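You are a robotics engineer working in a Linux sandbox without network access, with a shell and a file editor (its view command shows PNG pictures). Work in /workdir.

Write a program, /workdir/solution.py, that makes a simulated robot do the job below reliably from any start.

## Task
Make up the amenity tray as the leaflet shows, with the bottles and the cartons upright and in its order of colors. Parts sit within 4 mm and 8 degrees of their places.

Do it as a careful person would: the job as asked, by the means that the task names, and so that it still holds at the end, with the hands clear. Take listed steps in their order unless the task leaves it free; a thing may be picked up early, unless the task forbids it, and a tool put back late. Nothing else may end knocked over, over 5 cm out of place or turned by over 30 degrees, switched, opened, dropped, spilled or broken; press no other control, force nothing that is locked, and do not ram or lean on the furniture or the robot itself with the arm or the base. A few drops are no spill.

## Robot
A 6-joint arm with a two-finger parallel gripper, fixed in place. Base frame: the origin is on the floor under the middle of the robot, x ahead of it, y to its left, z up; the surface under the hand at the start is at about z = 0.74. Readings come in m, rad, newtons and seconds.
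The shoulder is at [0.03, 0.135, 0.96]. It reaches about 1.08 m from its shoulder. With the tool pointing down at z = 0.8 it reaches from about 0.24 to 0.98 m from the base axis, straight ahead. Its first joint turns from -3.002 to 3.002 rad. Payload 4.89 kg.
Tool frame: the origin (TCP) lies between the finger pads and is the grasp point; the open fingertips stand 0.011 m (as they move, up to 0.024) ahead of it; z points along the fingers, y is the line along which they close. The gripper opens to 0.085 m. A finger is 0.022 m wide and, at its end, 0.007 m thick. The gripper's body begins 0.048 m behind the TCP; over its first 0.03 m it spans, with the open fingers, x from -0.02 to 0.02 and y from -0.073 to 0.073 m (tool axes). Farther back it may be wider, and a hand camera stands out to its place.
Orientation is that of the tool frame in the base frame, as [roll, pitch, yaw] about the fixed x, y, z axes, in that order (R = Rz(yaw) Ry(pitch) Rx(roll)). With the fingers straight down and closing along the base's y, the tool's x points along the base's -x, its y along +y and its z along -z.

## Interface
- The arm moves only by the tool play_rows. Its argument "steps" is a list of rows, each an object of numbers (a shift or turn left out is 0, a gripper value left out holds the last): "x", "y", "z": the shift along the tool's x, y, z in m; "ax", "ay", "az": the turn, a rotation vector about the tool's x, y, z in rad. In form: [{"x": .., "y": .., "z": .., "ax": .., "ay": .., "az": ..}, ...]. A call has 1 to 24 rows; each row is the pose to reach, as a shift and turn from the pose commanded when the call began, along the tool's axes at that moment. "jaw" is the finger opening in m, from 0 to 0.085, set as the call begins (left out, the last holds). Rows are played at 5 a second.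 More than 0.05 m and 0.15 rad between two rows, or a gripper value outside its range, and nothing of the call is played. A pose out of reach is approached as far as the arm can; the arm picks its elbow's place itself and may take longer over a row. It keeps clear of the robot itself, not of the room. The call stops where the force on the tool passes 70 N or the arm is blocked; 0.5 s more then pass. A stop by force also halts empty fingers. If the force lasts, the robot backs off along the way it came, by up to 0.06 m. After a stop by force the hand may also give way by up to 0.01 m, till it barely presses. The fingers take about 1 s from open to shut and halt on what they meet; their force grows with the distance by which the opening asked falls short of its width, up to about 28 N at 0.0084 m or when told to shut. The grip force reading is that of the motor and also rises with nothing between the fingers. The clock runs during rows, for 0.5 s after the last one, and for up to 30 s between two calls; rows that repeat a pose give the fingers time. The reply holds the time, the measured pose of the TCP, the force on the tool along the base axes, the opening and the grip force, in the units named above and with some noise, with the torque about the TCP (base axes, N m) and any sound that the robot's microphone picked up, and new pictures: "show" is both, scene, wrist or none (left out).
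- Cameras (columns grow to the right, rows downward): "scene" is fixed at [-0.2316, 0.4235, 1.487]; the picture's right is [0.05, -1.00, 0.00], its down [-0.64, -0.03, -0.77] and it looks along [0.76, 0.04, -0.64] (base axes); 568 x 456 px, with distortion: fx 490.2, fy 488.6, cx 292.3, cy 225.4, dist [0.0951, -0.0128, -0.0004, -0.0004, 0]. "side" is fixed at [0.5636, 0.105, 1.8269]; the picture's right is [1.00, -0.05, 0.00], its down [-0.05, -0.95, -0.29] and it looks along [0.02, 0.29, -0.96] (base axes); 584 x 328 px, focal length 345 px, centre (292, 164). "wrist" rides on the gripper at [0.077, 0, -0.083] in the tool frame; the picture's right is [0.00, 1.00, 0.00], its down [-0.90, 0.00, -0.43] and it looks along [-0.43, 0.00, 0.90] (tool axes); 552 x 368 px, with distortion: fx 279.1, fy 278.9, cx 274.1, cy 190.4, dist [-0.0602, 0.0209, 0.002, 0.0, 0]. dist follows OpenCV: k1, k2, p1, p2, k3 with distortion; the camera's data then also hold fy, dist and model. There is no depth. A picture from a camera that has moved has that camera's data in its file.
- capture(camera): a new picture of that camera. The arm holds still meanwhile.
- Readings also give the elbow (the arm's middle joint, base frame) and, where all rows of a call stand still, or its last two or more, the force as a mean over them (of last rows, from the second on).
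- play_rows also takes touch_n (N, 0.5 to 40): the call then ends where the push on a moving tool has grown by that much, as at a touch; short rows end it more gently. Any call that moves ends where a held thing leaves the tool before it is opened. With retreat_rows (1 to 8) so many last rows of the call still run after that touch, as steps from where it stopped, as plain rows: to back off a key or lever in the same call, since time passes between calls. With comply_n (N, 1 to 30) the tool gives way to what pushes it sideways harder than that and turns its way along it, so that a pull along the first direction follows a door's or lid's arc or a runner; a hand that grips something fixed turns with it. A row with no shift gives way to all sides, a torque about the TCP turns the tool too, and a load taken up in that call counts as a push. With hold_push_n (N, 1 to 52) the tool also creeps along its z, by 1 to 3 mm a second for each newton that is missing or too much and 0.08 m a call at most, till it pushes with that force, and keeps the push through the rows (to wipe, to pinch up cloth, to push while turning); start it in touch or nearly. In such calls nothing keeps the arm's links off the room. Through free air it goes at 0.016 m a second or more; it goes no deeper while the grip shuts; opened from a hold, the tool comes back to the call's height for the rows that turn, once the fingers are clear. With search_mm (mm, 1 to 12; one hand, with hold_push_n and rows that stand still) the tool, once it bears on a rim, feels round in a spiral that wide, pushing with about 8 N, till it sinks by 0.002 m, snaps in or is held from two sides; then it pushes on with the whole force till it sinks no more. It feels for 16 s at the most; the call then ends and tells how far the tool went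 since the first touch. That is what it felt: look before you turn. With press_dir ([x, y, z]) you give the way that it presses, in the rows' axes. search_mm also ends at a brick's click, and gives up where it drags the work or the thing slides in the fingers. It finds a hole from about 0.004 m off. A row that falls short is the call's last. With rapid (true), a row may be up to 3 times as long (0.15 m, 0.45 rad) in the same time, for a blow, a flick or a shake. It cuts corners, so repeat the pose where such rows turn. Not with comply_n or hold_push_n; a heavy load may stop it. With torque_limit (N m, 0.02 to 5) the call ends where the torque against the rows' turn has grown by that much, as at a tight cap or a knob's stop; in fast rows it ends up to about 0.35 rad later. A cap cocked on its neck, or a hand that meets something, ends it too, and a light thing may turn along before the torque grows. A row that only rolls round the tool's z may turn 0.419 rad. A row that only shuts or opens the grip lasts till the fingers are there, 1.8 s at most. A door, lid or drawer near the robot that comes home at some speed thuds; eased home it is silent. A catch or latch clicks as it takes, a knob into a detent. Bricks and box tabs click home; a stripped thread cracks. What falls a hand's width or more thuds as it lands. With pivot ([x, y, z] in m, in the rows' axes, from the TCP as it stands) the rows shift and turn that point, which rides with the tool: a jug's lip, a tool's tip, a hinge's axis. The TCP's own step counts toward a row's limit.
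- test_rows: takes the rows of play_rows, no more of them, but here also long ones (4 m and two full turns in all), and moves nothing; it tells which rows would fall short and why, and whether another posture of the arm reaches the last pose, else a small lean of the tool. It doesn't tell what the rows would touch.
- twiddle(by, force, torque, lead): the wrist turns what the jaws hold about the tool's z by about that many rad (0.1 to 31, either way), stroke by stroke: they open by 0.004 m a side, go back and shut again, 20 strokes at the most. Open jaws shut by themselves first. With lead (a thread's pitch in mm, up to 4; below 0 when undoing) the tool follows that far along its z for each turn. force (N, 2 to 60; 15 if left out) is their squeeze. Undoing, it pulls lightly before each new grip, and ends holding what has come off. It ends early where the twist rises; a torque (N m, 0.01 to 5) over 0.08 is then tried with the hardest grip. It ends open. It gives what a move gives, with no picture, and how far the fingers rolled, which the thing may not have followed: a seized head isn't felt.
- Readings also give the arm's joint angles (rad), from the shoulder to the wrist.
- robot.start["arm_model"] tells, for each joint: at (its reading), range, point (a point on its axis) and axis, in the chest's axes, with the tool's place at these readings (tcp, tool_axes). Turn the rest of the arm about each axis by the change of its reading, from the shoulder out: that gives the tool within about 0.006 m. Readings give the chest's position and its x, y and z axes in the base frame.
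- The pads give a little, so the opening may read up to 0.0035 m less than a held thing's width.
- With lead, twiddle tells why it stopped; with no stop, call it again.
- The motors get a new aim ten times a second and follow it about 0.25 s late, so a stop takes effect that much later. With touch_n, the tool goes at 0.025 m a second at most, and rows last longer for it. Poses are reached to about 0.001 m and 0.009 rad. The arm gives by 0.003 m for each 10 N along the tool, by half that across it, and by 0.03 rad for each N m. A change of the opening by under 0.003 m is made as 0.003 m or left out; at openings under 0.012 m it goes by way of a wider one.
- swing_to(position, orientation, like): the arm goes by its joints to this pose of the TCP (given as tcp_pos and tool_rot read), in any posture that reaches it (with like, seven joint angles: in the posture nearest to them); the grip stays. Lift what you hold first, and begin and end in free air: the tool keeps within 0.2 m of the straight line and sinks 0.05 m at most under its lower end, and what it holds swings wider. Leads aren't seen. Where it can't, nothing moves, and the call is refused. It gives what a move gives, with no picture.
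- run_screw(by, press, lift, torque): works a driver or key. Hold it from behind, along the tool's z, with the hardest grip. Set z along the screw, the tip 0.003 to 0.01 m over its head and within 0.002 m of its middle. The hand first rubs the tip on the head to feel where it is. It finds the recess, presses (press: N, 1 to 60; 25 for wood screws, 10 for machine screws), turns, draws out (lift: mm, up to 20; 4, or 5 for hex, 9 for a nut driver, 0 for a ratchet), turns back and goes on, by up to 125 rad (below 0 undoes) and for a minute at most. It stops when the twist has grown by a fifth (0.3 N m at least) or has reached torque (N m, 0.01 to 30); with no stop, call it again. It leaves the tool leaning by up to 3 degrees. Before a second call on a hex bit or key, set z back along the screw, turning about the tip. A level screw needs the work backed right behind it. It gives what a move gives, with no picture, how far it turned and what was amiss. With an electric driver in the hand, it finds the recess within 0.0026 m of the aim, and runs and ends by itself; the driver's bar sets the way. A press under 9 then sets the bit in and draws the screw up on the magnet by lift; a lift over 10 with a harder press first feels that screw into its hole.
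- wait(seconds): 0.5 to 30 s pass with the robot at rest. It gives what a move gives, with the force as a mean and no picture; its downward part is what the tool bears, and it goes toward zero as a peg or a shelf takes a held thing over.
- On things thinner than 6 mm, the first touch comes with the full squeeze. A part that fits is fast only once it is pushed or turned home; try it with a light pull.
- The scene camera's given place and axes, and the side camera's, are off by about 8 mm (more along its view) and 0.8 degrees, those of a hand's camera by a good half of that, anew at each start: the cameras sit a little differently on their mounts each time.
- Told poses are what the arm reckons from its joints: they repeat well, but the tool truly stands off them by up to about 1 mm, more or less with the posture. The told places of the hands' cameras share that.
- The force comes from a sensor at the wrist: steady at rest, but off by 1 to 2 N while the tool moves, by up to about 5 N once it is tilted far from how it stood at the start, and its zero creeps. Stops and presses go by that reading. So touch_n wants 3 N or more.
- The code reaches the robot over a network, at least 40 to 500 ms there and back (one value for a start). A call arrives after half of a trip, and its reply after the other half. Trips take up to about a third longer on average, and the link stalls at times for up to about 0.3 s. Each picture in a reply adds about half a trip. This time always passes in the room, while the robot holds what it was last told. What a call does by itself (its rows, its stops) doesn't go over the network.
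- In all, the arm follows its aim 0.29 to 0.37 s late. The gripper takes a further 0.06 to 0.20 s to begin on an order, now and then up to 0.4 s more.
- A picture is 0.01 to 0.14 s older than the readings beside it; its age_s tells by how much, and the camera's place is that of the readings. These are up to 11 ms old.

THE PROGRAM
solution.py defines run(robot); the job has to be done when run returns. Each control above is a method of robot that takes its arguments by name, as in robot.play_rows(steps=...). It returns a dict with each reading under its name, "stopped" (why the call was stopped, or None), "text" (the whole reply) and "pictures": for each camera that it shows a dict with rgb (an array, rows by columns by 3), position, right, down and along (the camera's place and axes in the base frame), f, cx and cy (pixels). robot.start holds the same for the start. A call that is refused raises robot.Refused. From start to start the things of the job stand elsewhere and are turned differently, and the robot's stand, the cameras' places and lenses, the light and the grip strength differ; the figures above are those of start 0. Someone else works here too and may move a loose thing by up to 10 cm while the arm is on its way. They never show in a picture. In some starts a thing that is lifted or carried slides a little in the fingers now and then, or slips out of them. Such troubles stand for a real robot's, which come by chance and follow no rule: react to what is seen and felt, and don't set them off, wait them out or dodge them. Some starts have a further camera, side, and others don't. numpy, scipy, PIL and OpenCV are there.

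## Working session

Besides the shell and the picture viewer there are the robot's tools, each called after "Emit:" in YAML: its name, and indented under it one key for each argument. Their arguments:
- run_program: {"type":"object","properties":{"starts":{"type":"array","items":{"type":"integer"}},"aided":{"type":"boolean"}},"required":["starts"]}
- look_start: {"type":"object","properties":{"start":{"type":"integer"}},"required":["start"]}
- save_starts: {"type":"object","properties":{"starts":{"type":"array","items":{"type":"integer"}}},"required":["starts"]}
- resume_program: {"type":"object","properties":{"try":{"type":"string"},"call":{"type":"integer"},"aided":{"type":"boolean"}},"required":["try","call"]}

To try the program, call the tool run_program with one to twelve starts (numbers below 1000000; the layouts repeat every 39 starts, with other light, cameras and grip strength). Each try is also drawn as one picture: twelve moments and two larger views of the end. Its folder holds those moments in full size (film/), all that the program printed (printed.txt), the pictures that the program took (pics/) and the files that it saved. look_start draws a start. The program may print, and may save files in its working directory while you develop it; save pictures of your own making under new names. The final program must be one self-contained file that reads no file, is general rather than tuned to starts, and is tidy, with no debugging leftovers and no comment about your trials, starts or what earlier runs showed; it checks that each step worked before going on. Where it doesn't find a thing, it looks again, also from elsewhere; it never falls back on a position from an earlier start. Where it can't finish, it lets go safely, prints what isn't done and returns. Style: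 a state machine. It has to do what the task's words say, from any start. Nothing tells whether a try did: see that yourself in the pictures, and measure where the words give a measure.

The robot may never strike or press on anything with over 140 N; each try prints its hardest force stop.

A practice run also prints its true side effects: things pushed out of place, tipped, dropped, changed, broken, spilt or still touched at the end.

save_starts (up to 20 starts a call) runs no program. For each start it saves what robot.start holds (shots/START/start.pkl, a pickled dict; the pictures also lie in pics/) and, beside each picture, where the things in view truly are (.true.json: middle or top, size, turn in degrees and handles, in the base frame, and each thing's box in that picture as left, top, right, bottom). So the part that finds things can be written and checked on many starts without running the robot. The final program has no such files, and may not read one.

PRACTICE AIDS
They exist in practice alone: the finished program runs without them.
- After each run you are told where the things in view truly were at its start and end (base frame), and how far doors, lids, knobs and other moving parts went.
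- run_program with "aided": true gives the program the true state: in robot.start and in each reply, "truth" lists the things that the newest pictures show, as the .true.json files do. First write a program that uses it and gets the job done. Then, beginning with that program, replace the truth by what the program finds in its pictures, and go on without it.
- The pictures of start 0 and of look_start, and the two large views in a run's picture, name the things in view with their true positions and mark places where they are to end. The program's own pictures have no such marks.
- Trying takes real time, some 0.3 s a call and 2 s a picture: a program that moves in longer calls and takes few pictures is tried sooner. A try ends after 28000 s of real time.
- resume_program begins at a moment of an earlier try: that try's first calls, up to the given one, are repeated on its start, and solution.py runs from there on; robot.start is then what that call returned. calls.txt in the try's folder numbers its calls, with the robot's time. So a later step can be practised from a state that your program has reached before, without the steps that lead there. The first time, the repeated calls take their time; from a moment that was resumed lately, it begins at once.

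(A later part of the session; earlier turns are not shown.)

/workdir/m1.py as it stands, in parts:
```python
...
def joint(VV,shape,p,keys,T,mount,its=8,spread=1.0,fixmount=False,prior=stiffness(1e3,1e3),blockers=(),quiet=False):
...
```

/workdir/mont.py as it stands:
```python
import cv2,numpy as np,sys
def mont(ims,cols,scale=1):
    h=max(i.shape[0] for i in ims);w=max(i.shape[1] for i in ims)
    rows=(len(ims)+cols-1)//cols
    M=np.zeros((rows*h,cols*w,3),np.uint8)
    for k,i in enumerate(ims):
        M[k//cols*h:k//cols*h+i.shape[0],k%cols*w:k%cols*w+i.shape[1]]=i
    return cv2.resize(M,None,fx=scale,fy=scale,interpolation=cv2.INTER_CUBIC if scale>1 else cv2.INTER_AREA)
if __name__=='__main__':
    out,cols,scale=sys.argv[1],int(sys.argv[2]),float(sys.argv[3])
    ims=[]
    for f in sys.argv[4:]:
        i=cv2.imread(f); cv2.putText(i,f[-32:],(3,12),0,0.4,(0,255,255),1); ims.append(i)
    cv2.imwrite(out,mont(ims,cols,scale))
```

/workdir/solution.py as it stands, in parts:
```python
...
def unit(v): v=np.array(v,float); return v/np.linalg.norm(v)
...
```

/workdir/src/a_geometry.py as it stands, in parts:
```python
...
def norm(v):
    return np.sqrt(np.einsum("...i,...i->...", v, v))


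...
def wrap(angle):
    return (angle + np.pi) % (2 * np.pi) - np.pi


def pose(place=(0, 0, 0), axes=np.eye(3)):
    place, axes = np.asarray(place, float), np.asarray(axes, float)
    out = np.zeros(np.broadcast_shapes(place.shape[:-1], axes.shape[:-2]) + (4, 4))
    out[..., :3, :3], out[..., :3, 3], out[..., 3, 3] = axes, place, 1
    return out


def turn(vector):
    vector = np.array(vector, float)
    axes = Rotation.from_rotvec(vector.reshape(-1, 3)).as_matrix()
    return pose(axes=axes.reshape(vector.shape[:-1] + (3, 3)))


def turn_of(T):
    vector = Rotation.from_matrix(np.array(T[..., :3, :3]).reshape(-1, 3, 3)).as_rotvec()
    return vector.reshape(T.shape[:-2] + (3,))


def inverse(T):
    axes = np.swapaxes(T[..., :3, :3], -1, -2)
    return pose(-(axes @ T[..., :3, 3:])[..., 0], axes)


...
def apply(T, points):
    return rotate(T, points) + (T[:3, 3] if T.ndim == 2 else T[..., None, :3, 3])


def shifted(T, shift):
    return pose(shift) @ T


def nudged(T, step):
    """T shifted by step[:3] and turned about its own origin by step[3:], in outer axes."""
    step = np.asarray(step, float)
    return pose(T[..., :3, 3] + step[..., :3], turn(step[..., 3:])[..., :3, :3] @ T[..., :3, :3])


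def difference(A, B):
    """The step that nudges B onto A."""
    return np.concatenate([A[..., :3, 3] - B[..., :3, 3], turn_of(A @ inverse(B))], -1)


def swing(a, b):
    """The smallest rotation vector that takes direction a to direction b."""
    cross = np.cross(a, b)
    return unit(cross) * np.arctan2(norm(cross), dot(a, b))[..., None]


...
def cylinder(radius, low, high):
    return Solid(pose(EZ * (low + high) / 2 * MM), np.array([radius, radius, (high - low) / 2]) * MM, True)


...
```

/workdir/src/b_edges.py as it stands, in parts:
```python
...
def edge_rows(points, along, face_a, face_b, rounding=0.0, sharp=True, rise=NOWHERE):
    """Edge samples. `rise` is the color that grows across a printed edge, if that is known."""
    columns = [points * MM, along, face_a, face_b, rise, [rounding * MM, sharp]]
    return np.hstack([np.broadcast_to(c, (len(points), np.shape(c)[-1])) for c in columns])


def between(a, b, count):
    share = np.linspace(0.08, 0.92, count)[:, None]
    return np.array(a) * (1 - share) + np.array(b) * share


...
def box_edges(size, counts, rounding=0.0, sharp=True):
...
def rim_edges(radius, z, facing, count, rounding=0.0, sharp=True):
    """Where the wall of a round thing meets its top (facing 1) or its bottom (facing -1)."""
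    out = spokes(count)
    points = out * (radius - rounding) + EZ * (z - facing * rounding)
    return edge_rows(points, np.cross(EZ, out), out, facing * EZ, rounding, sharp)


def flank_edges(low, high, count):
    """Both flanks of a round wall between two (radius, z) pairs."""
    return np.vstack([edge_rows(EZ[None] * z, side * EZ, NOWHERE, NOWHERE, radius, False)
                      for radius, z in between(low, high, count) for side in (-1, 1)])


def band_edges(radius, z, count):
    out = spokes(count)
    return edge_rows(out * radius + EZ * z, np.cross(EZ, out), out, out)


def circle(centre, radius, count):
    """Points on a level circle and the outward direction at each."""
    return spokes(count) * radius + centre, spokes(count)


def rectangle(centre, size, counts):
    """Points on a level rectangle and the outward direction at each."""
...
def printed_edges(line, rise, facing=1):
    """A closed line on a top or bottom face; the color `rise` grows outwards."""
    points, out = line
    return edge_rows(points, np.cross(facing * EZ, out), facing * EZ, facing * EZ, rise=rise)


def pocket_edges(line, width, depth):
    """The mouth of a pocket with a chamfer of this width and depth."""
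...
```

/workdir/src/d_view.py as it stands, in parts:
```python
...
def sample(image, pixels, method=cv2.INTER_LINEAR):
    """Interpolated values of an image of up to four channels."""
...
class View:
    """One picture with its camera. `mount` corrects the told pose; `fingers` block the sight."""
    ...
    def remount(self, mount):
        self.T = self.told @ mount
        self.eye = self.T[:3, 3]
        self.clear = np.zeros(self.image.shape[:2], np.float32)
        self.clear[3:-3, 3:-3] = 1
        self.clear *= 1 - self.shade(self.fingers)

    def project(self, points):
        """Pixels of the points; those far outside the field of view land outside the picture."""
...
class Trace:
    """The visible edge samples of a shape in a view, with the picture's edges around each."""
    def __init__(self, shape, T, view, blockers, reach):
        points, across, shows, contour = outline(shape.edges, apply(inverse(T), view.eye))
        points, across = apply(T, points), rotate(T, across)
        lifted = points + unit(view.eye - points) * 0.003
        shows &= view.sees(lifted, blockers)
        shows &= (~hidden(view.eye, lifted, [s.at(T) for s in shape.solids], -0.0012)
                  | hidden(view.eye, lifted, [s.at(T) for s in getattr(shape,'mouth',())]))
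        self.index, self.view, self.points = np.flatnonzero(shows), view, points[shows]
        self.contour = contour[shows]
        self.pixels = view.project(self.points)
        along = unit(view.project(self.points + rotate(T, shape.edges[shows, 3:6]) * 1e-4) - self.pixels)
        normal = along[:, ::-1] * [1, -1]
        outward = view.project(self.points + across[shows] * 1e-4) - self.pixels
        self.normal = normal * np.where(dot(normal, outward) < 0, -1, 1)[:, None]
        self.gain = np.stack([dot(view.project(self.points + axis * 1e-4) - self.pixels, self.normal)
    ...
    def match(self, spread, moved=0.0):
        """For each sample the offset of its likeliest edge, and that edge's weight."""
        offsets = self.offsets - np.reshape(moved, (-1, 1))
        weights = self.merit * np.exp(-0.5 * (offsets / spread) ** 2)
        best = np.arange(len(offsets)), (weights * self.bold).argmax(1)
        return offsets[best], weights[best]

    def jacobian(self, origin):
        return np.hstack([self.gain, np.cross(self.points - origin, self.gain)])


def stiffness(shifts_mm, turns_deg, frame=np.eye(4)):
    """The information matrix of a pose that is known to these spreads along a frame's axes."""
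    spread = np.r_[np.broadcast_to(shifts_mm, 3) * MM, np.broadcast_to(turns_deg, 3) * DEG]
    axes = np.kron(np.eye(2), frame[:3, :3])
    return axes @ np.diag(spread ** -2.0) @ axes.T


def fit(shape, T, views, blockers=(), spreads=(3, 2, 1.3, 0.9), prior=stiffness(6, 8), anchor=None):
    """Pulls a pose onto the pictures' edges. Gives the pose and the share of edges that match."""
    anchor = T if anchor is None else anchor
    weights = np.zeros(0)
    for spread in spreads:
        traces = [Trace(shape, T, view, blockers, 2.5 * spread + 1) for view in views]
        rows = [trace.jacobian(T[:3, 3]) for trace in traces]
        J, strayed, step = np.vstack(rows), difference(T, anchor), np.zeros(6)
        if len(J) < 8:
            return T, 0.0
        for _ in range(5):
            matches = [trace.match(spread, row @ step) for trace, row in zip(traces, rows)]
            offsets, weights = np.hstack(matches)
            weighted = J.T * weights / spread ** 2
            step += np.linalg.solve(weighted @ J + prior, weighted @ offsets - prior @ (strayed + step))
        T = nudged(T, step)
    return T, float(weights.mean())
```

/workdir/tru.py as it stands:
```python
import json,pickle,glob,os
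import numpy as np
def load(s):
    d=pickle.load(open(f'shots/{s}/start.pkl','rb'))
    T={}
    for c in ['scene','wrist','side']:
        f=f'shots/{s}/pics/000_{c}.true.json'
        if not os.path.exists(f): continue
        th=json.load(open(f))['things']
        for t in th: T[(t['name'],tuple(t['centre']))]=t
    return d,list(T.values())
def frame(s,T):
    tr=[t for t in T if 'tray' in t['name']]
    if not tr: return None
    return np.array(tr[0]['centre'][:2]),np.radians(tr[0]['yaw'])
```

View /workdir/v/a.png

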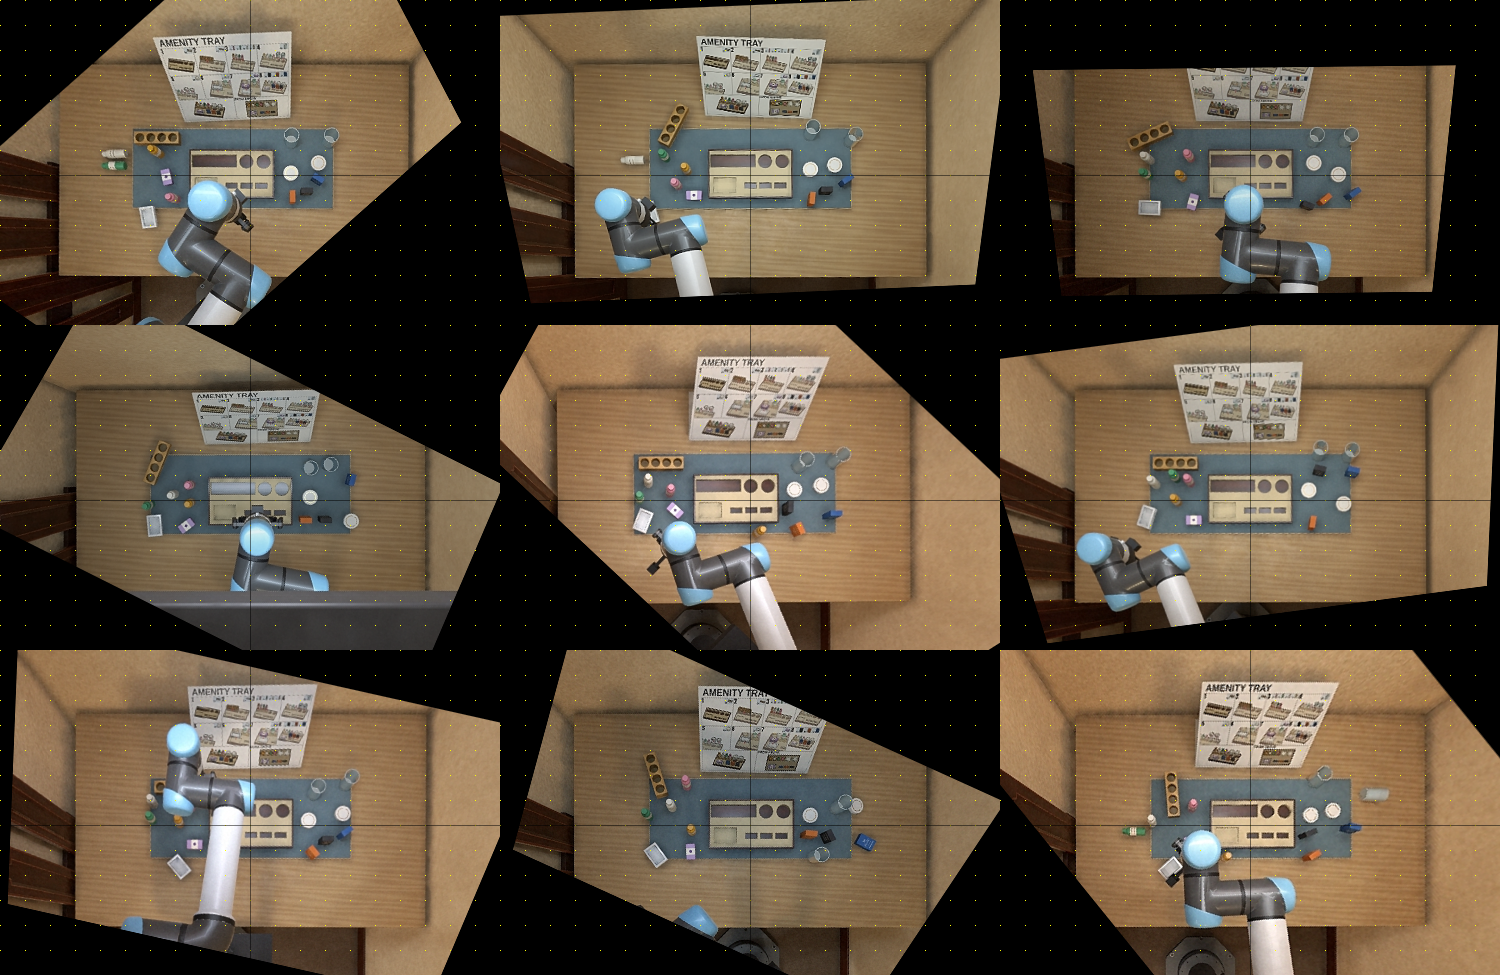

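```bash
cd /workdir
cat > src/c_kit.py <<'E'


# --------------------------------------------------------------------------------------
# The kit. Sizes are in mm. A part's origin is its middle; the tray's is the middle of its
# underside, with x along it to the right and y towards the leaflet.
# --------------------------------------------------------------------------------------

class Shape:
    """A kind of thing. One can look into it through `mouth`."""

    def __init__(self, size, solids, edges, mouth=()):
        self.half = np.array(size) * MM / 2
        self.solids, self.edges, self.mouth = solids, np.vstack(edges), mouth
        self.is_round = solids[0].is_round


def block(size, edges):
    return Shape(size, [box(*[(-s / 2, s / 2) for s in size])], edges)


HOLES = (-63, -21, 21, 63)
STAND_POCKET, SAUCER_POCKET = (-68, 50), (-100, -44)
GLASS_POCKETS = ((57, 48), (124, 48))
CARTON_POCKETS = ((0, -46), (58, -46), (116, -46))
LINER, POCKET_FLOOR, SAUCER_FLOOR = 20, 6, 13

STAND = block((172, 46, 32), [box_edges((172, 46, 32), (16, 6, 4), 1.0),
                              *[pocket_edges(circle((x, 0, 16), 16.8, 16), 1.0, 1.8) for x in HOLES]])
SAUCER = block((84, 56, 18), [box_edges((84, 56, 18), (12, 9, 3), 1.6),
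                              printed_edges(rectangle((0, 0, 9), (68.8, 43), (9, 6)), WARM)])
SOAP = block((62, 36, 22), [box_edges((62, 36, 22), (12, 8, 4), 4.0, sharp=False),
                            printed_edges(circle((0, 0, 11), 5.5, 10), EY),
                            printed_edges(rectangle((0, 0, 11), (25, 30), (0, 6)), -EY)])
CARTON = block((44, 20, 66), [box_edges((44, 20, 66), (9, 5, 11), 0.4)])
BOTTLE = Shape((32, 32, 89), [cylinder(16, -44.5, 24), cylinder(11, 24, 44.5)],
               [rim_edges(10.8, 44.5, 1, 20, 1.0), flank_edges((10.8, 31), (10.8, 43), 4),
                rim_edges(16, 29.2, 1, 20, 8.3, sharp=False), flank_edges((16, -41), (16, 21), 11),
                band_edges(16, 13.5, 20), band_edges(16, -10.6, 20),
                rim_edges(16, -44.5, -1, 24, 2.5, sharp=False)])
GLASS = Shape((55, 55, 80), [cylinder(27.5, 0, 40), cylinder(26, -40, 0)],
              [printed_edges(circle((0, 0, 40), 27.5, 30), -BLUISH),
               printed_edges(circle((0, 0, 40), 24.7, 30), BLUISH),
               flank_edges((24.8, -40), (27.5, 40), 12), rim_edges(24.8, -40, -1, 28, 0.8)],
              mouth=[cylinder(24, 39, 40)])
COVER = Shape((60, 60, 13), [cylinder(30, -6.5, 6.5)],
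              [rim_edges(29.3, 6.6, 1, 28, 0.4), rim_edges(30, -6.5, -1, 28),
               printed_edges(circle((0, 0, 6.6), 22, 18), BLUISH),
               printed_edges(circle((0, 0, 6.6), 19.9, 18), -BLUISH)])


def tray_shape():
    pockets = [rectangle((*STAND_POCKET, LINER), (173.6, 47.6), (20, 7)),
               rectangle((*SAUCER_POCKET, LINER), (86, 58), (10, 7)),
               *[circle((*at, LINER), 26.25, 26) for at in GLASS_POCKETS],
               *[rectangle((*at, LINER), (45.6, 21.6), (7, 4)) for at in CARTON_POCKETS]]
    outer, out = rectangle((0, 0, 24), (330, 190), (30, 18))
    inner, along = outer - 6 * out, np.cross(EZ, out)
    edges = [edge_rows(outer - (out + EZ) * 1.3, along, EZ, out, 1.3, False),
             edge_rows(inner + (out - EZ) * 1.3, along, EZ, -out, 1.3, False),
             edge_rows(inner - EZ * 4, along, -out, -out, rise=-WARM),
             *[pocket_edges(pocket, 1.4, 2.0) for pocket in pockets]]
    solids = [box((-165, 165), (-95, 95), (0, LINER))]
    for s in (-1, 1):
        solids += [box((159 * s, 165 * s), (-95, 95), (0, 24)), box((-165, 165), (89 * s, 95 * s), (0, 24))]
    return Shape((330, 190, 24), solids, edges)


TRAY = tray_shape()
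BOARD_HEIGHT = 0.75
BOARD = box((-400, 400), (-135, 185), (-60, 0))
DESK = box((-700, 700), (-400, 450), (-400, -10))
WALLS = [box((-900, 900), (450, 900), (-400, 1500)), box((700, 1200), (-900, 900), (-400, 1500)),
         box((-1200, -720), (-300, 900), (-400, 1500))]
LEAFLET_FRAME = pose(np.array([28, 230, -4]) * MM) @ turn(EX * 60 * DEG)
LEAFLET = box((-230, 230), (-10, 305), (-150, 12)).at(LEAFLET_FRAME)
E
sed -i "s/getattr(shape,'mouth',())/shape.mouth/" src/d_view.py
cat > src/e_tray.py <<'E'


# --------------------------------------------------------------------------------------
# Finding the tray, and calibrating the hand camera on it
# --------------------------------------------------------------------------------------

def grid(T, xs, ys):
    x, y = np.meshgrid(xs, ys)
    return apply(T, np.stack([x, y, 0 * x], -1))


def peaks(score, size, count):
    """Indices of the highest local maxima."""
    found = np.argwhere(score == ndimage.maximum_filter(score, size))
    return found[np.argsort(-score[tuple(found.T)], kind="stable")[:count]]


def tray_drawing(cell):
    """The empty tray on its board from above, in typical colors."""
    points = grid(np.eye(4), np.arange(-32, 33) * cell, np.arange(-24, 25) * cell)
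    slab, dark = (-9, 9), (62, 48, 45)
    layers = [(BOARD.at(pose(EZ * MM)), (75, 95, 105)), (box((-165, 165), (-95, 95), slab), dark),
              (box((-159, 159), (-89, 89), slab), (165, 152, 118))]
    for places, pocket in (([STAND_POCKET], box((-87, 87), (-24, 24), slab)),
                           (GLASS_POCKETS, cylinder(26, *slab)),
                           (CARTON_POCKETS, box((-23, 23), (-11, 11), slab))):
        layers += [(pocket.at(pose(np.array([x, y, 0]) * MM)), dark) for x, y in places]
    drawing = np.full(points.shape, (140, 105, 65), np.float32)
    for solid, color in layers:
        drawing[solid.distance(points) < 0] = color
    return drawing


def find_tray(view):
    """The tray's likeliest pose in one picture, and the share of its edges that match there."""
    def features(rgb):
        red, green, blue = cv2.split(np.log(np.float32(rgb) + 12))
        both = np.dstack([green, 1.5 * (red - blue)])
        return cv2.GaussianBlur(both, (0, 0), 1) - 0.8 * cv2.GaussianBlur(both, (0, 0), 5)

    cell, middle = 0.008, 160
    ticks = np.arange(-middle, middle + 1) * cell
    pixels = view.project(grid(pose(EZ * (BOARD_HEIGHT + LINER * MM)), ticks, ticks))
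    inside = sample(view.clear, pixels) > 0.5
    if not inside.any():
        return np.eye(4), 0.0
    colors = sample(view.image, pixels)
    ground = features(np.where(inside[..., None], colors, np.median(colors[inside], 0)))
    drawing = features(tray_drawing(cell))
    frames = pose(EZ * BOARD_HEIGHT) @ turn(np.arange(0, 360, 4)[:, None] * DEG * EZ)
    score = np.array([cv2.matchTemplate(sample(ground, grid(frame, ticks, ticks)[..., :2] / cell + middle),
                                        drawing, cv2.TM_CCOEFF) for frame in frames])
    level = stiffness((15, 15, 10), (0.1, 0.1, 4))
    guesses = [frames[k] @ pose((ticks[i + drawing.shape[1] // 2], ticks[j + drawing.shape[0] // 2], 0))
               for k, j, i in peaks(score, 5, 6)]
    return max((fit(TRAY, guess, [view], (), (4, 3, 2, 1.3, 0.9), level) for guess in guesses),
               key=lambda found: found[1])


def calibrate(views, tray, mount):
    """Fits the tray and the camera's mount to all views. Also gives the worst view's match."""
    prior = np.zeros((12, 12))
    prior[:6, :6], prior[6:, 6:] = stiffness((1e3, 1e3, 0.5), (0.03, 0.03, 1e3)), stiffness(3, 0.25)
    for spread in (9, 7, 5, 3.5, 2.5, 1.8, 1.3, 1.0, 0.8, 0.8):
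        for view in views:
            view.remount(mount)
        traces = [Trace(TRAY, tray, view, (), 2.5 * spread + 1) for view in views]
        rows = [np.hstack([trace.jacobian(tray[:3, 3]),
                           -trace.jacobian(view.eye) @ np.kron(np.eye(2), view.T[:3, :3])])
                for trace, view in zip(traces, views)]
        strayed = np.r_[0, 0, tray[2, 3] - BOARD_HEIGHT, swing(EZ, tray[:3, 2]), difference(mount, np.eye(4))]
        step, weights = settle(traces, rows, spread, prior, strayed)
        tray, mount = nudged(tray, step[:6]), nudged(mount, step[6:])
    for view in views:
        view.remount(mount)
    return tray, mount, min(w.sum() / max(len(w), 1) for w in weights)
E
python3 - <<'E'
s=open('src/d_view.py').read()
a=s.index('def fit(')
s=s[:a]+'''def settle(traces, rows, spread, prior, strayed):
    """The robust least-squares step that puts the traces on their edges, and the edges' weights."""
    J, step = np.vstack(rows), np.zeros(len(prior))
    for _ in range(5):
        matches = [trace.match(spread, row @ step) for trace, row in zip(traces, rows)]
        offsets, weights = np.hstack(matches)
        weighted = J.T * weights / spread ** 2
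        step += np.linalg.solve(weighted @ J + prior, weighted @ offsets - prior @ (strayed + step))
    return step, [weights for _, weights in matches]


def fit(shape, T, views, blockers=(), spreads=(3, 2, 1.3, 0.9), prior=stiffness(6, 8)):
    """Pulls a pose onto the pictures' edges. Gives the pose and the share of edges that match."""
    anchor, share = T, 0.0
    for spread in spreads:
        traces = [Trace(shape, T, view, blockers, 2.5 * spread + 1) for view in views]
        if sum(len(trace.points) for trace in traces) < 8:
            return anchor, 0.0
        rows = [trace.jacobian(T[:3, 3]) for trace in traces]
        step, weights = settle(traces, rows, spread, prior, difference(T, anchor))
        T, share = nudged(T, step), float(np.concatenate(weights).mean())
    return T, share
'''
open('src/d_view.py','w').write(s)
E
cat > src/g_arm.py <<'E'


# --------------------------------------------------------------------------------------
# The arm and its hand
# --------------------------------------------------------------------------------------

WIDE = 0.085
DOWN = turn(EY * np.pi)


def fingertip(gap):
    """How far the fingertips stand ahead of the TCP at this opening."""
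    return np.sqrt(0.0575 ** 2 - (gap / 2 - 0.0057) ** 2) - 0.033


def finger_solids(gap):
    """What the fingers hide from the hand camera."""
    g, t, solids = gap / 2 / MM, fingertip(gap) / MM, []
    for s in (-1, 1):
        solids += [box((-12, 12), (s * (g - 0.8), s * (g + 9)), (t - 39, t + 1)),
                   box((-10, 10), (s * g, s * (g + 14)), (t - 45, t - 12)),
                   box((-21, 21), (s * g, s * (g + 33)), (t - 75, t - 38))]
    return solids


def hand_balls(gap):
    """Rows of x, y, z, radius that fill out the hand, its camera and the wrist's last link."""
    g, t, balls = gap / 2 / MM, fingertip(gap) / MM, []
    for s in (-1, 1):
        balls += [(x, s * (g + y), t - z, 0) for x in (-11, -4, 4, 11) for y in (0, 7.5) for z in (0, 8, 18, 30)]
        balls += [(x, s * (g + y), t - z, 5) for x in (-4, 4) for y, z in ((6, 14), (7.5, 24), (10, 34))]
        for x in (-13, 0, 13):
            balls += [(x, s * (g + y), t - z, 8) for y, z in ((9, 45), (17, 47), (26, 51))]
            balls += [(x, s * y, z, 11) for y, z in between((g + 26, t - 58), (58, -82), 3)]
        balls += [(0, s * y, -76, 26) for y in (12, 38)]
        balls += [(x, s * 11, z, 22) for x, z in ((50, -110), (70, -100), (92, -90), (85, -112))]
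    balls += [(0, 0, z, 50) for z in (-105, -135, -165, -200)] + [(0, 0, -245, 70)]
    return np.array(balls, float) * MM


def tool_pose(place, heading, lean=NOWHERE):
    """The tool pointing down with its camera facing `heading`, then turned by `lean`."""
    return pose(place) @ turn(lean) @ turn(np.asarray(heading)[..., None] * EZ) @ DOWN


class Kinematics:
    """The arm in its elbow-up posture, with the lengths taken from the robot's own model."""

    def __init__(self, start):
        model = start["arm_model"]
        points, axes = np.array(model["point"]), np.array(model["axis"])
        chest = np.array(start["chest position"])
        self.base = chest + [*points[0, :2], points[1, 2]]
        self.upper, self.lower, self.wrist = (norm(np.cross(points[b] - points[a], axes[1]))
                                              for a, b in ((1, 3), (3, 4), (4, 6)))
        self.offset = (points[6] - points[0]) @ axes[1]
        self.hand = norm(model["tcp"] - points[6])
        self.roll_limit = model["range"][6][1] - 0.12

    def solve(self, tools):
        """For each tool pose: the reach to spare, its unwound heading, and balls along the arm."""
        z = tools[..., :3, 2]
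        wrist = tools[..., :3, 3] - self.hand * z - self.base
        distance = np.maximum(norm(wrist[..., :2]), self.offset)
        pan = np.arctan2(wrist[..., 1], wrist[..., 0]) - np.arcsin(self.offset / distance)
        side = np.stack([-np.sin(pan), np.cos(pan), 0 * pan], -1)
        link = unit(np.cross(z, side))
        roll = np.arctan2(dot(link, tools[..., :3, 1]), -dot(link, tools[..., :3, 0]))
        knuckle = wrist - self.wrist * link
        end = knuckle - self.offset * side
        span = norm(end)
        spare = np.minimum(self.upper + self.lower - 0.012 - span, norm(end[..., :2]) - 0.2)
        spare = np.where((np.abs(roll) < self.roll_limit) & (np.abs(dot(z, side)) < 0.88), spare, -1.0)
        along = (span ** 2 + self.upper ** 2 - self.lower ** 2) / (2 * span)
        rise = np.sqrt(np.maximum(self.upper ** 2 - along ** 2, 0))
        elbow = unit(end) * along[..., None] + np.cross(unit(end), side) * rise[..., None]
        balls = [knuckle, knuckle - 0.03 * link, (knuckle + end) / 2]
        balls += [end + (elbow - end) * share for share in (0, 0.2, 0.4, 0.6)]
        return spare, pan - roll, np.stack(balls, -2) + self.base

    def way(self, stations, step=0.012, angle=0.06):
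        """Closely spaced poses through the stations, with the wrist kept off its stop."""
        leans = swing(-EZ, stations[:, :3, 2])
        headings = turn_of(turn(-leans) @ stations @ inverse(DOWN))[:, 2]
        unwound = self.solve(stations)[1]
        marks = np.column_stack([stations[:, :3, 3], unwound + wrap(headings - unwound), leans])
        rows = [marks[:1]]
        for a, b in zip(marks, marks[1:]):
            count = int(max(norm((b - a)[:3]) / step, norm((b - a)[3:]) / angle)) + 1
            rows.append(np.linspace(a, b, count + 1)[1:])
        rows = np.vstack(rows)
        return tool_pose(rows[:, :3], rows[:, 3], rows[:, 4:])


class Arm:
    """Plays absolute poses on the robot and keeps its latest readings."""

    def __init__(self, robot):
        self.robot, self.kinematics = robot, Kinematics(robot.start)
        self.mount, self.camera_readings = np.eye(4), []
        self.note(robot.start)
        self.jaw = min(self.gap, WIDE)

    def note(self, reply):
        self.tool = pose(reply["tcp_pos"], Rotation.from_euler("xyz", reply["tool_rot"]).as_matrix())
        self.gap, self.squeeze = reply["finger_gap"], reply["grip_force"]
        self.force, self.stopped = np.array(reply["wrist_force"]), reply["stopped"]

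    def play(self, poses, **options):
        """One row for each pose. Tells whether all of them were played."""
        for first in range(0, len(poses), 24):
            origin = self.tool if first == 0 else poses[first - 1]
            steps = difference(inverse(origin) @ np.array(poses[first:first + 24]), np.eye(4))
            rows = [dict(zip(("x", "y", "z", "ax", "ay", "az"), map(float, step))) for step in steps]
            self.note(self.robot.play_rows(steps=rows, **options))
            if self.stopped:
                return False
        return True

    def follow(self, way, speed=0.22, **options):
        """Moves along closely spaced poses at up to `speed` m/s, easing in and out."""
        steps = difference(way[1:], way[:-1])
        cost = np.r_[0, np.cumsum(np.maximum(norm(steps[:, :3]), norm(steps[:, 3:]) / 3) + 1e-9)]
        count = int(cost[-1] * 5 / speed) + 1
        pace = np.convolve(np.ones(count), np.ones(3 if speed > 0.03 else 1))
        at = np.interp(np.cumsum(pace) / pace.sum() * cost[-1], cost, np.arange(len(way)))
        index = np.minimum(at.astype(int), len(steps) - 1)
        return self.play(nudged(way[index], steps[index] * (at - index)[:, None]), **options)

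    def move(self, goal, speed=0.1, **options):
        return self.follow(self.kinematics.way(np.array([self.tool, goal])), speed, **options)

    def set_jaw(self, opening):
        self.jaw = float(np.clip(opening, 0, WIDE))
        self.play([self.tool] * 2, jaw=self.jaw)

    def picture(self):
        """A view from the hand camera, with the arm at rest."""
        self.note(self.robot.wait(seconds=0.5))
        picture = self.robot.capture(camera="wrist")["pictures"]["wrist"]
        view = View(picture, self.mount, [solid.at(self.tool) for solid in finger_solids(self.gap)])
        self.camera_readings.append(difference(inverse(self.tool) @ view.told, np.eye(4)))
        return view

    @property
    def camera(self):
        """The hand camera's pose in the tool frame."""
        return nudged(np.eye(4), np.mean(self.camera_readings, 0)) @ self.mount
E
cat > t_tray.py <<'E'
for f in ['a_geometry','b_edges','c_kit','d_view','e_tray','g_arm']: exec(open(f'src/{f}.py').read())
from tru import *
np.set_printoptions(precision=1,suppress=True,linewidth=180)
out={}
for s in range(39):
    d,T=load(s);F=frame(s,T);r=[find_tray(View(d['pictures'][c])) for c in('scene','side')]
    out[s]=r[1][0]
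    print(s,f'{r[0][1]:.2f} {r[1][1]:.2f} {norm(r[0][0][:2,3]-r[1][0][:2,3])*1e3:.0f}',np.round(norm(r[0][0][:2,3]-F[0])*1e3) if F else '',end=' | ')
st,log=pickle.load(open('runs/004_start12/log.pkl','rb'));K=Kinematics(st);print(vars(K))
for l in log[::5]:
    T=pose(l['tcp_pos'],Rotation.from_euler('xyz',l['tool_rot']).as_matrix());sp,h,b=K.solve(T);q=l['joint angles']
    print(round(float(sp),3),round(h-q[0]+q[6],3),(b[3]+(b[4]-b[3])*5-l['elbow'])*1e3)
E
time python3 t_tray.py
```

```text
0 0.86 0.79 19 14.0 | 1 0.90 0.84 12  | 2 0.91 0.77 13 11.0 | 3 0.91 0.75 18 17.0 | 4 0.90 0.76 30 22.0 | 5 0.90 0.25 891 8.0 | 6 0.92 0.85 10 12.0 | 7 0.84 0.45 17 10.0 | 8 0.91 0.90 10 19.0 | 9 0.89 0.87 18 12.0 | 10 0.91 0.80 4 6.0 | 11 0.87 0.82 13 7.0 | 12 0.88 0.72 5 7.0 | 13 0.91 0.88 24  | 14 0.92 0.70 24 16.0 | 15 0.92 0.87 9 7.0 | 16 0.68 0.90 6 15.0 | 17 0.85 0.54 13 9.0 | 18 0.91 0.87 26  | 19 0.50 0.84 19 15.0 | 20 0.92 0.87 12  | 21 0.89 0.70 17 24.0 | 22 0.90 0.84 11 6.0 | 23 0.77 0.63 1 14.0 | 24 0.85 0.91 18 15.0 | 25 0.91 0.57 3 7.0 | 26 0.90 0.88 15 4.0 | 27 0.42 0.91 16 20.0 | 28 0.91 0.86 11 3.0 | 29 0.88 0.80 14 14.0 | 30 0.87 0.83 6 10.0 | 31 0.89 0.89 16 3.0 | 32 0.90 0.87 20 21.0 | 33 0.91 0.27 144 19.0 | 34 0.91 0.89 4  | 35 0.88 0.91 16  | 36 0.90 0.84 12 14.0 | 37 0.90 0.34 127 16.0 | 38 0.92 0.89 10  | {'base': array([ 0.1, -0. ,  1. ]), 'upper': np.float64(0.42502697596823485), 'lower': np.float64(0.3920252578610744), 'wrist': np.float64(0.14140807757292295), 'offset': np.float64(0.13403365000000003), 'hand': np.float64(0.14200017605622892), 'roll_limit': 2.93433}
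0.266 0.002 [-31.9  -5.3  19.3]
0.283 0.005 [-16.3 -25.4  11.5]
0.276 -0.002 [-7.8 -8.7  5.2]
0.091 -0.003 [133.9  35.1 -72.3]
0.142 -0.002 [-12.9 -46.6  56.7]
0.131 -0.002 [-37.5   0.3  51.8]
0.292 -0.001 [-9.2 -9.3  0.4]
0.272 -0.001 [ 16.1 -25.2 -23.1]
real	1m24.030s
user	1m25.463s
sys	0m2.800s
```

```bash
cd /workdir; head -c 600 runs/004_start12/calls.txt; df -h . | tail -1; du -sh runs/*; python3 - <<'E'
s=open('src/g_arm.py').read()
a=s.index("        self.upper, self.lower, self.wrist"); b=s.index("        self.roll_limit")
s=s[:a]+'''        self.upper = norm(np.cross(points[3] - points[1], axes[1]))
        self.lower = norm(np.cross(points[4] - points[3], axes[1]))
        self.offset = (points[6] - points[0]) @ axes[1]
        self.wrist = abs((points[6] - points[4]) @ axes[5])
        self.hand = (model["tcp"] - points[5]) @ axes[6]
'''+s[b:]
open('src/g_arm.py','w').write(s)
E
cat > src/h_world.py <<'E'


# --------------------------------------------------------------------------------------
# What is known of the desk, and free ways over it
# --------------------------------------------------------------------------------------

ROOMY = 0.025


def gap_to(solids, points, radii=0.0):
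    """The least distance, up to ROOMY, between each set of balls and the solids."""
    flat = points.reshape(-1, 3)
    radii = np.broadcast_to(radii, points.shape[:-1]).ravel()
    gaps, lowest = np.full(len(flat), ROOMY), flat[:, 2] - radii - ROOMY
    for solid in solids:
        near = np.flatnonzero(lowest < solid.T[2, 3] + np.abs(solid.T[2, :3]) @ solid.half)
        near = near[norm(flat[near] - solid.T[:3, 3]) < solid.radius + radii[near] + ROOMY]
        gaps[near] = np.minimum(gaps[near], solid.distance(flat[near]) - radii[near])
    return gaps.reshape(points.shape[:-1]).min(-1)
E
cat > collect.py <<'E'
CALIB=[((0,0,20),90,20,.27),((0,0,20),135,-10,.24),((10,0,20),200,40,.25),((0,10,20),90,50,.25),((0,0,20),30,0,.23),((-10,0,20),-30,30,.25)]
SURVEY=[((370,130,20),0,25,.32),((370,130,20),90,15,.33),((350,-60,20),90,20,.32),((340,0,20),170,20,.31),((-380,130,20),180,25,.32),((-370,130,20),90,15,.33),((-350,-70,20),90,20,.32),((-340,-20,20),10,20,.31)]
def run(robot):
    import pickle
    arm=Arm(robot);K=arm.kinematics;arm.picture()
    tray,q=max((find_tray(View(p)) for n,p in robot.start['pictures'].items() if n!='wrist'),key=lambda f:f[1])
    def solids(): return [s.at(tray) for s in [DESK,LEAFLET,*WALLS,box((-700,700),(-400,450),(-50,105))]]
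    def room(tools):
        sp,_,b=K.solve(tools);h=hand_balls(WIDE)
        return np.minimum(sp,np.minimum(gap_to(solids(),apply(tools,h[:,:3]),h[:,3]),gap_to(solids(),b,.075)))
    def look(tg,head,pitch,dist):
        tg=apply(tray,np.array(tg)*MM);head=head*DEG+turn_of(tray)[2]
        c=np.array(list(itertools.product([0,-20,20,-45,45],[0,8,16,24,32,40],[1,1.15,.88,1.3])))
        h=head+c[:,0]*DEG;out=unit((tg-K.base)*[1,1,0])
        lean=np.cross(np.c_[np.cos(h),np.sin(h),0*h],EZ)*(pitch-18)*DEG+np.cross(out,EZ)*c[:,1:2]*DEG
        T=tool_pose(np.zeros(3),h,lean);T[:,:3,3]=tg-(T[:,:3,:3]@apply(arm.camera,unit([0,-.13,1])*dist*c[:,2:])[...,None])[...,0]
        cost=abs(c[:,0])/2+c[:,1]+abs(c[:,2]-1)*80+1e3*(room(T)<.005);G=T[cost.argmin()];print(c[cost.argmin()],end='')
        for k in range(6):
            off=(EZ*.03-out*.04)*k
            w=K.way(np.array([arm.tool,shifted(arm.tool,off),shifted(G,off),G]))
            if room(w).min()>0: break
        else: print('NOWAY');return
        if not arm.follow(w): print('STOP',arm.stopped)
        v=arm.picture();log.append((arm.tool,arm.gap,v));return v
    log=[];views=[]
    for i,a in enumerate(CALIB):
        v=look(*a)
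        if v is None: continue
        views.append(v)
        if i==0: tray,q=find_tray(v)
        tray,arm.mount,q=calibrate(views,tray,arm.mount)
        if i==3: lf=look((128,254,35),90,52,.26)
    S=[look(*a) for a in SURVEY]
    print(q,np.round(tray[:3,3],4),np.round(difference(arm.mount,np.eye(4))*1e3,1))
    def pk(v): return v and dict(rgb=np.uint8(v.image),position=v.told[:3,3],right=v.told[:3,0],down=v.told[:3,1],along=v.told[:3,2],f=v.focal[0],fy=v.focal[1],cx=v.centre[0],cy=v.centre[1],dist=v.lens,tool=[t for t,g,w in log if w is v][0])
    pickle.dump(dict(cal=[pk(v) for v in views],leaf=pk(lf),sur=[pk(v) for v in S],tray=tray,mount=arm.mount,cr=arm.camera_readings),open('survey.pkl','wb'))
E
cat src/*.py collect.py > solution.py; python3 t_tray.py 2>&1 | tail -4
```

```text
1 2.2 s play_rows
2 3.7 s wait
3 4.1 s capture
4 6.9 s play_rows
5 8.3 s wait
6 8.8 s capture
7 12.2 s play_rows
8 13.6 s wait
9 14.1 s capture
10 18.0 s play_rows
11 19.4 s wait
12 19.9 s capture
13 23.2 s play_rows
14 24.7 s wait
15 25.1 s capture
16 29.0 s play_rows
17 30.5 s wait
18 30.9 s capture
19 36.2 s play_rows
20 37.7 s wait
21 38.1 s capture
22 41.4 s play_rows
23 42.8 s wait
24 43.2 s capture
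25 47.3 s play_rows
26 48.7 s wait
27 49.2 s capture
28 52.5 s play_rows
29 54.0 s wait
30 54.4 s capture
31 56.7 s play_rows
32 58.2 s wait
33 58.6 s capture
34 60.5 s play_rows
35 62.0 s wa/dev/vda        252G  1.6G   80G   2% /
14M	runs/003_start12
37M	runs/004_start12
0.047 -0.002 [ 4.3 -4.7  0.1]
0.04 -0.0 [-2.1 -6.7  0.4]
0.227 0.001 [-5.1 -4.   1.1]
0.218 -0.001 [-4.8 -5.5 -0.3]
```

Emit:
run_program:
  starts: [0,36,2,10]
  aided: true

```text
start 0: the program ran to its end; ended at 77 s after 47 calls; force stops 0; side effects: none; picture: runs/005_start0/film.png
truly, at the start (base frame, m): bamboo bottle stand middle [0.479, 0.698, 0.766], turned -45.0 degrees; guest shampoo bottle middle [0.441, 0.654, 0.794], turned 147.0 degrees; guest conditioner bottle middle [0.314, 0.782, 0.756], turned -133.0 degrees; guest body wash bottle middle [0.28, 0.75, 0.756], turned 45.0 degrees; guest lotion bottle middle [0.361, 0.483, 0.794], turned 54.0 degrees; soap saucer middle [0.234, 0.51, 0.755], turned -128.0 degrees; wrapped soap middle [0.397, 0.567, 0.761], turned -122.0 degrees; frosted rinsing glass middle [0.841, 0.325, 0.79], turned -45.0 degrees; glass cover middle [0.753, 0.237, 0.756], turned -170.0 degrees; frosted rinsing glass middle [0.945, 0.222, 0.79], turned -66.0 degrees; glass cover middle [0.858, 0.189, 0.756], turned 121.0 degrees; dental kit carton middle [0.804, 0.145, 0.783], turned -77.0 degrees; shower cap carton middle [0.688, 0.165, 0.783], turned -134.0 degrees; cotton pad carton middle [0.742, 0.142, 0.783], turned -45.0 degrees; amenity tray middle [0.587, 0.396, 0.762], turned -45.0 degrees; amenity board middle [0.605, 0.414, 0.745], turned -45.0 degrees
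truly, at the end (base frame, m): bamboo bottle stand middle [0.479, 0.698, 0.766], turned -45.0 degrees; guest shampoo bottle middle [0.441, 0.654, 0.794], turned 147.0 degrees; guest conditioner bottle middle [0.314, 0.782, 0.756], turned -133.0 degrees; guest body wash bottle middle [0.28, 0.75, 0.756], turned 45.0 degrees; guest lotion bottle middle [0.361, 0.483, 0.794], turned 54.0 degrees; soap saucer middle [0.234, 0.51, 0.755], turned -128.0 degrees; wrapped soap middle [0.397, 0.567, 0.761], turned -122.0 degrees; frosted rinsing glass middle [0.841, 0.325, 0.79], turned -45.0 degrees; glass cover middle [0.753, 0.237, 0.756], turned -170.0 degrees; frosted rinsing glass middle [0.945, 0.222, 0.79], turned -66.0 degrees; glass cover middle [0.858, 0.189, 0.756], turned 121.0 degrees; dental kit carton middle [0.804, 0.145, 0.783], turned -77.0 degrees; shower cap carton middle [0.688, 0.165, 0.783], turned -134.0 degrees; cotton pad carton middle [0.742, 0.142, 0.783], turned -45.0 degrees; amenity tray middle [0.587, 0.396, 0.762], turned -45.0 degrees; amenity board middle [0.605, 0.414, 0.745], turned -45.0 degrees
[0. 0. 1.][0. 0. 1.][0. 0. 1.][0. 0. 1.][0. 0. 1.][0. 0. 1.][0. 0. 1.][0. 8. 1.][0. 8. 1.][0. 0. 1.][0. 0. 1.][0. 0. 1.][0. 0. 1.][0. 0. 1.][0. 0. 1.]0.8155901324119129 [0.5871 0.3955 0.7497] [ 2.8  0.2 -8.1 -8.5  2.7 -4.8]

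start 36: the program ran to its end; ended at 81 s after 47 calls; force stops 0; side effects: none; picture: runs/005_start36/film.png
truly, at the start (base frame, m): bamboo bottle stand middle [0.517, 0.769, 0.766], turned 49.0 degrees; guest shampoo bottle middle [0.489, 0.45, 0.794], turned -176.0 degrees; guest conditioner bottle middle [0.386, 0.75, 0.794], turned -25.0 degrees; guest body wash bottle middle [0.311, 0.777, 0.756], turned 44.0 degrees; guest lotion bottle middle [0.537, 0.679, 0.794], turned -45.0 degrees; soap saucer middle [0.309, 0.572, 0.755], turned 176.0 degrees; wrapped soap middle [0.445, 0.588, 0.761], turned -33.0 degrees; frosted rinsing glass middle [0.956, 0.412, 0.79], turned 58.0 degrees; glass cover middle [0.845, 0.329, 0.756], turned -45.0 degrees; frosted rinsing glass middle [1.073, 0.213, 0.766], turned -129.0 degrees; glass cover middle [0.919, 0.28, 0.756], turned -69.0 degrees; dental kit carton middle [0.905, 0.188, 0.783], turned 121.0 degrees; shower cap carton middle [0.724, 0.221, 0.783], turned -15.0 degrees; cotton pad carton middle [0.774, 0.29, 0.783], turned 157.0 degrees; amenity tray middle [0.658, 0.467, 0.762], turned -45.0 degrees; amenity board middle [0.675, 0.484, 0.745], turned -45.0 degrees
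truly, at the end (base frame, m): bamboo bottle stand middle [0.517, 0.769, 0.766], turned 49.0 degrees; guest shampoo bottle middle [0.489, 0.45, 0.794], turned -176.0 degrees; guest conditioner bottle middle [0.386, 0.75, 0.794], turned -25.0 degrees; guest body wash bottle middle [0.311, 0.777, 0.756], turned 44.0 degrees; guest lotion bottle middle [0.537, 0.679, 0.794], turned -45.0 degrees; soap saucer middle [0.309, 0.572, 0.755], turned 176.0 degrees; wrapped soap middle [0.445, 0.588, 0.761], turned -33.0 degrees; frosted rinsing glass middle [0.956, 0.412, 0.79], turned 58.0 degrees; glass cover middle [0.845, 0.329, 0.756], turned -45.0 degrees; frosted rinsing glass middle [1.073, 0.213, 0.766], turned -129.0 degrees; glass cover middle [0.919, 0.28, 0.756], turned -69.0 degrees; dental kit carton middle [0.905, 0.188, 0.783], turned 121.0 degrees; shower cap carton middle [0.724, 0.221, 0.783], turned -15.0 degrees; cotton pad carton middle [0.774, 0.29, 0.783], turned 157.0 degrees; amenity tray middle [0.658, 0.467, 0.762], turned -45.0 degrees; amenity board middle [0.675, 0.484, 0.745], turned -45.0 degrees
[0. 0. 1.][0. 8. 1.][0. 0. 1.][0. 0. 1.][0. 0. 1.][0. 0. 1.][0. 0. 1.][ 0. 16.  1.][ 0. 24.  1.][0. 0. 1.][0. 8. 1.][0. 8. 1.][0. 8. 1.][0. 0. 1.][0. 0. 1.]0.7558739419476729 [0.6573 0.4665 0.7497] [ 0.1 -5.9 -7.9 -8.6  8.3 12.6]

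start 2: the program ran to its end; ended at 71 s after 47 calls; force stops 0; side effects: none; picture: runs/005_start2/film.png
truly, at the start (base frame, m): bamboo bottle stand middle [0.363, 0.785, 0.766], turned 41.0 degrees; guest shampoo bottle middle [0.493, 0.735, 0.794], turned -176.0 degrees; guest conditioner bottle middle [0.404, 0.696, 0.794], turned 35.0 degrees; guest body wash bottle middle [0.18, 0.726, 0.756], turned 43.0 degrees; guest lotion bottle middle [0.368, 0.635, 0.794], turned 131.0 degrees; soap saucer middle [0.26, 0.606, 0.759], turned -45.0 degrees; wrapped soap middle [0.337, 0.528, 0.761], turned -45.0 degrees; frosted rinsing glass middle [0.806, 0.361, 0.79], turned -45.0 degrees; glass cover middle [0.739, 0.293, 0.756], turned -45.0 degrees; frosted rinsing glass middle [0.944, 0.4, 0.766], turned -37.0 degrees; glass cover middle [0.853, 0.177, 0.756], turned -179.0 degrees; dental kit carton middle [0.844, 0.078, 0.762], turned -54.0 degrees; shower cap carton middle [0.52, 0.286, 0.783], turned -58.0 degrees; cotton pad carton middle [0.669, 0.232, 0.783], turned 115.0 degrees; amenity tray middle [0.552, 0.431, 0.762], turned -45.0 degrees; amenity board middle [0.569, 0.449, 0.745], turned -45.0 degrees
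truly, at the end (base frame, m): bamboo bottle stand middle [0.363, 0.785, 0.766], turned 41.0 degrees; guest shampoo bottle middle [0.493, 0.735, 0.794], turned -176.0 degrees; guest conditioner bottle middle [0.404, 0.696, 0.794], turned 35.0 degrees; guest body wash bottle middle [0.18, 0.726, 0.756], turned 43.0 degrees; guest lotion bottle middle [0.368, 0.635, 0.794], turned 131.0 degrees; soap saucer middle [0.26, 0.606, 0.759], turned -45.0 degrees; wrapped soap middle [0.337, 0.528, 0.761], turned -45.0 degrees; frosted rinsing glass middle [0.806, 0.361, 0.79], turned -45.0 degrees; glass cover middle [0.739, 0.293, 0.756], turned -45.0 degrees; frosted rinsing glass middle [0.944, 0.4, 0.766], turned -37.0 degrees; glass cover middle [0.853, 0.177, 0.756], turned -179.0 degrees; dental kit carton middle [0.844, 0.078, 0.762], turned -54.0 degrees; shower cap carton middle [0.52, 0.286, 0.783], turned -58.0 degrees; cotton pad carton middle [0.669, 0.232, 0.783], turned 115.0 degrees; amenity tray middle [0.552, 0.431, 0.762], turned -45.0 degrees; amenity board middle [0.569, 0.449, 0.745], turned -45.0 degrees
[0. 0. 1.][0. 0. 1.][0. 0. 1.][0. 0. 1.][0. 0. 1.][0. 0. 1.][0. 0. 1.][0. 0. 1.][0. 8. 1.][0. 0. 1.][0. 0. 1.][0. 0. 1.][0. 0. 1.][0. 0. 1.][0. 0. 1.]0.8223501090925566 [0.5519 0.4314 0.7498] [-0.7  1.5 10.4 -7.2 -7.9  2.9]

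start 10: the program ran to its end; ended at 74 s after 47 calls; force stops 0; side effects: none; picture: runs/005_start10/film.png
truly, at the start (base frame, m): bamboo bottle stand middle [0.328, 0.836, 0.766], turned -64.0 degrees; guest shampoo bottle middle [0.395, 0.73, 0.794], turned 37.0 degrees; guest conditioner bottle middle [0.238, 0.677, 0.794], turned -98.0 degrees; guest body wash bottle middle [0.182, 0.75, 0.794], turned -3.0 degrees; guest lotion bottle middle [0.333, 0.671, 0.794], turned 1.0 degrees; soap saucer middle [0.067, 0.604, 0.755], turned -81.0 degrees; wrapped soap middle [0.207, 0.534, 0.761], turned -131.0 degrees; frosted rinsing glass middle [0.73, 0.421, 0.79], turned -75.0 degrees; glass cover middle [0.646, 0.342, 0.756], turned 31.0 degrees; frosted rinsing glass middle [0.856, 0.345, 0.785], turned 97.0 degrees; glass cover middle [0.676, 0.184, 0.756], turned -132.0 degrees; dental kit carton middle [0.826, 0.214, 0.75], turned -150.0 degrees; shower cap carton middle [0.532, 0.197, 0.783], turned 8.0 degrees; cotton pad carton middle [0.6, 0.213, 0.783], turned -45.0 degrees; amenity tray middle [0.445, 0.467, 0.762], turned -45.0 degrees; amenity board middle [0.463, 0.484, 0.745], turned -45.0 degrees
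truly, at the end (base frame, m): bamboo bottle stand middle [0.328, 0.836, 0.766], turned -64.0 degrees; guest shampoo bottle middle [0.395, 0.73, 0.794], turned 37.0 degrees; guest conditioner bottle middle [0.238, 0.677, 0.794], turned -98.0 degrees; guest body wash bottle middle [0.182, 0.75, 0.794], turned -3.0 degrees; guest lotion bottle middle [0.333, 0.671, 0.794], turned 1.0 degrees; soap saucer middle [0.067, 0.604, 0.755], turned -81.0 degrees; wrapped soap middle [0.207, 0.534, 0.761], turned -131.0 degrees; frosted rinsing glass middle [0.73, 0.421, 0.79], turned -75.0 degrees; glass cover middle [0.646, 0.342, 0.756], turned 31.0 degrees; frosted rinsing glass middle [0.856, 0.345, 0.785], turned 97.0 degrees; glass cover middle [0.676, 0.184, 0.756], turned -132.0 degrees; dental kit carton middle [0.826, 0.214, 0.75], turned -150.0 degrees; shower cap carton middle [0.532, 0.197, 0.783], turned 8.0 degrees; cotton pad carton middle [0.6, 0.213, 0.783], turned -45.0 degrees; amenity tray middle [0.445, 0.467, 0.762], turned -45.0 degrees; amenity board middle [0.463, 0.484, 0.745], turned -45.0 degrees
[0. 0. 1.][0. 0. 1.][0. 0. 1.][0. 0. 1.][0. 0. 1.][0. 0. 1.][0. 0. 1.][0. 0. 1.][0. 0. 1.][0. 0. 1.][0. 0. 1.][0. 0. 1.][0. 0. 1.][0. 0. 1.][0. 0. 1.]0.899764949227792 [0.4453 0.4668 0.7499] [ 2.7  4.2  4.3 -1.  -6.3 -6.2]
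```

```bash
cd /workdir; d=$(ls -d runs/*start36 | tail -1); python3 mont.py v/a.png 4 0.75 $(ls $d/pics/*wrist.png | tail -15)
```

```text
(no output)
```

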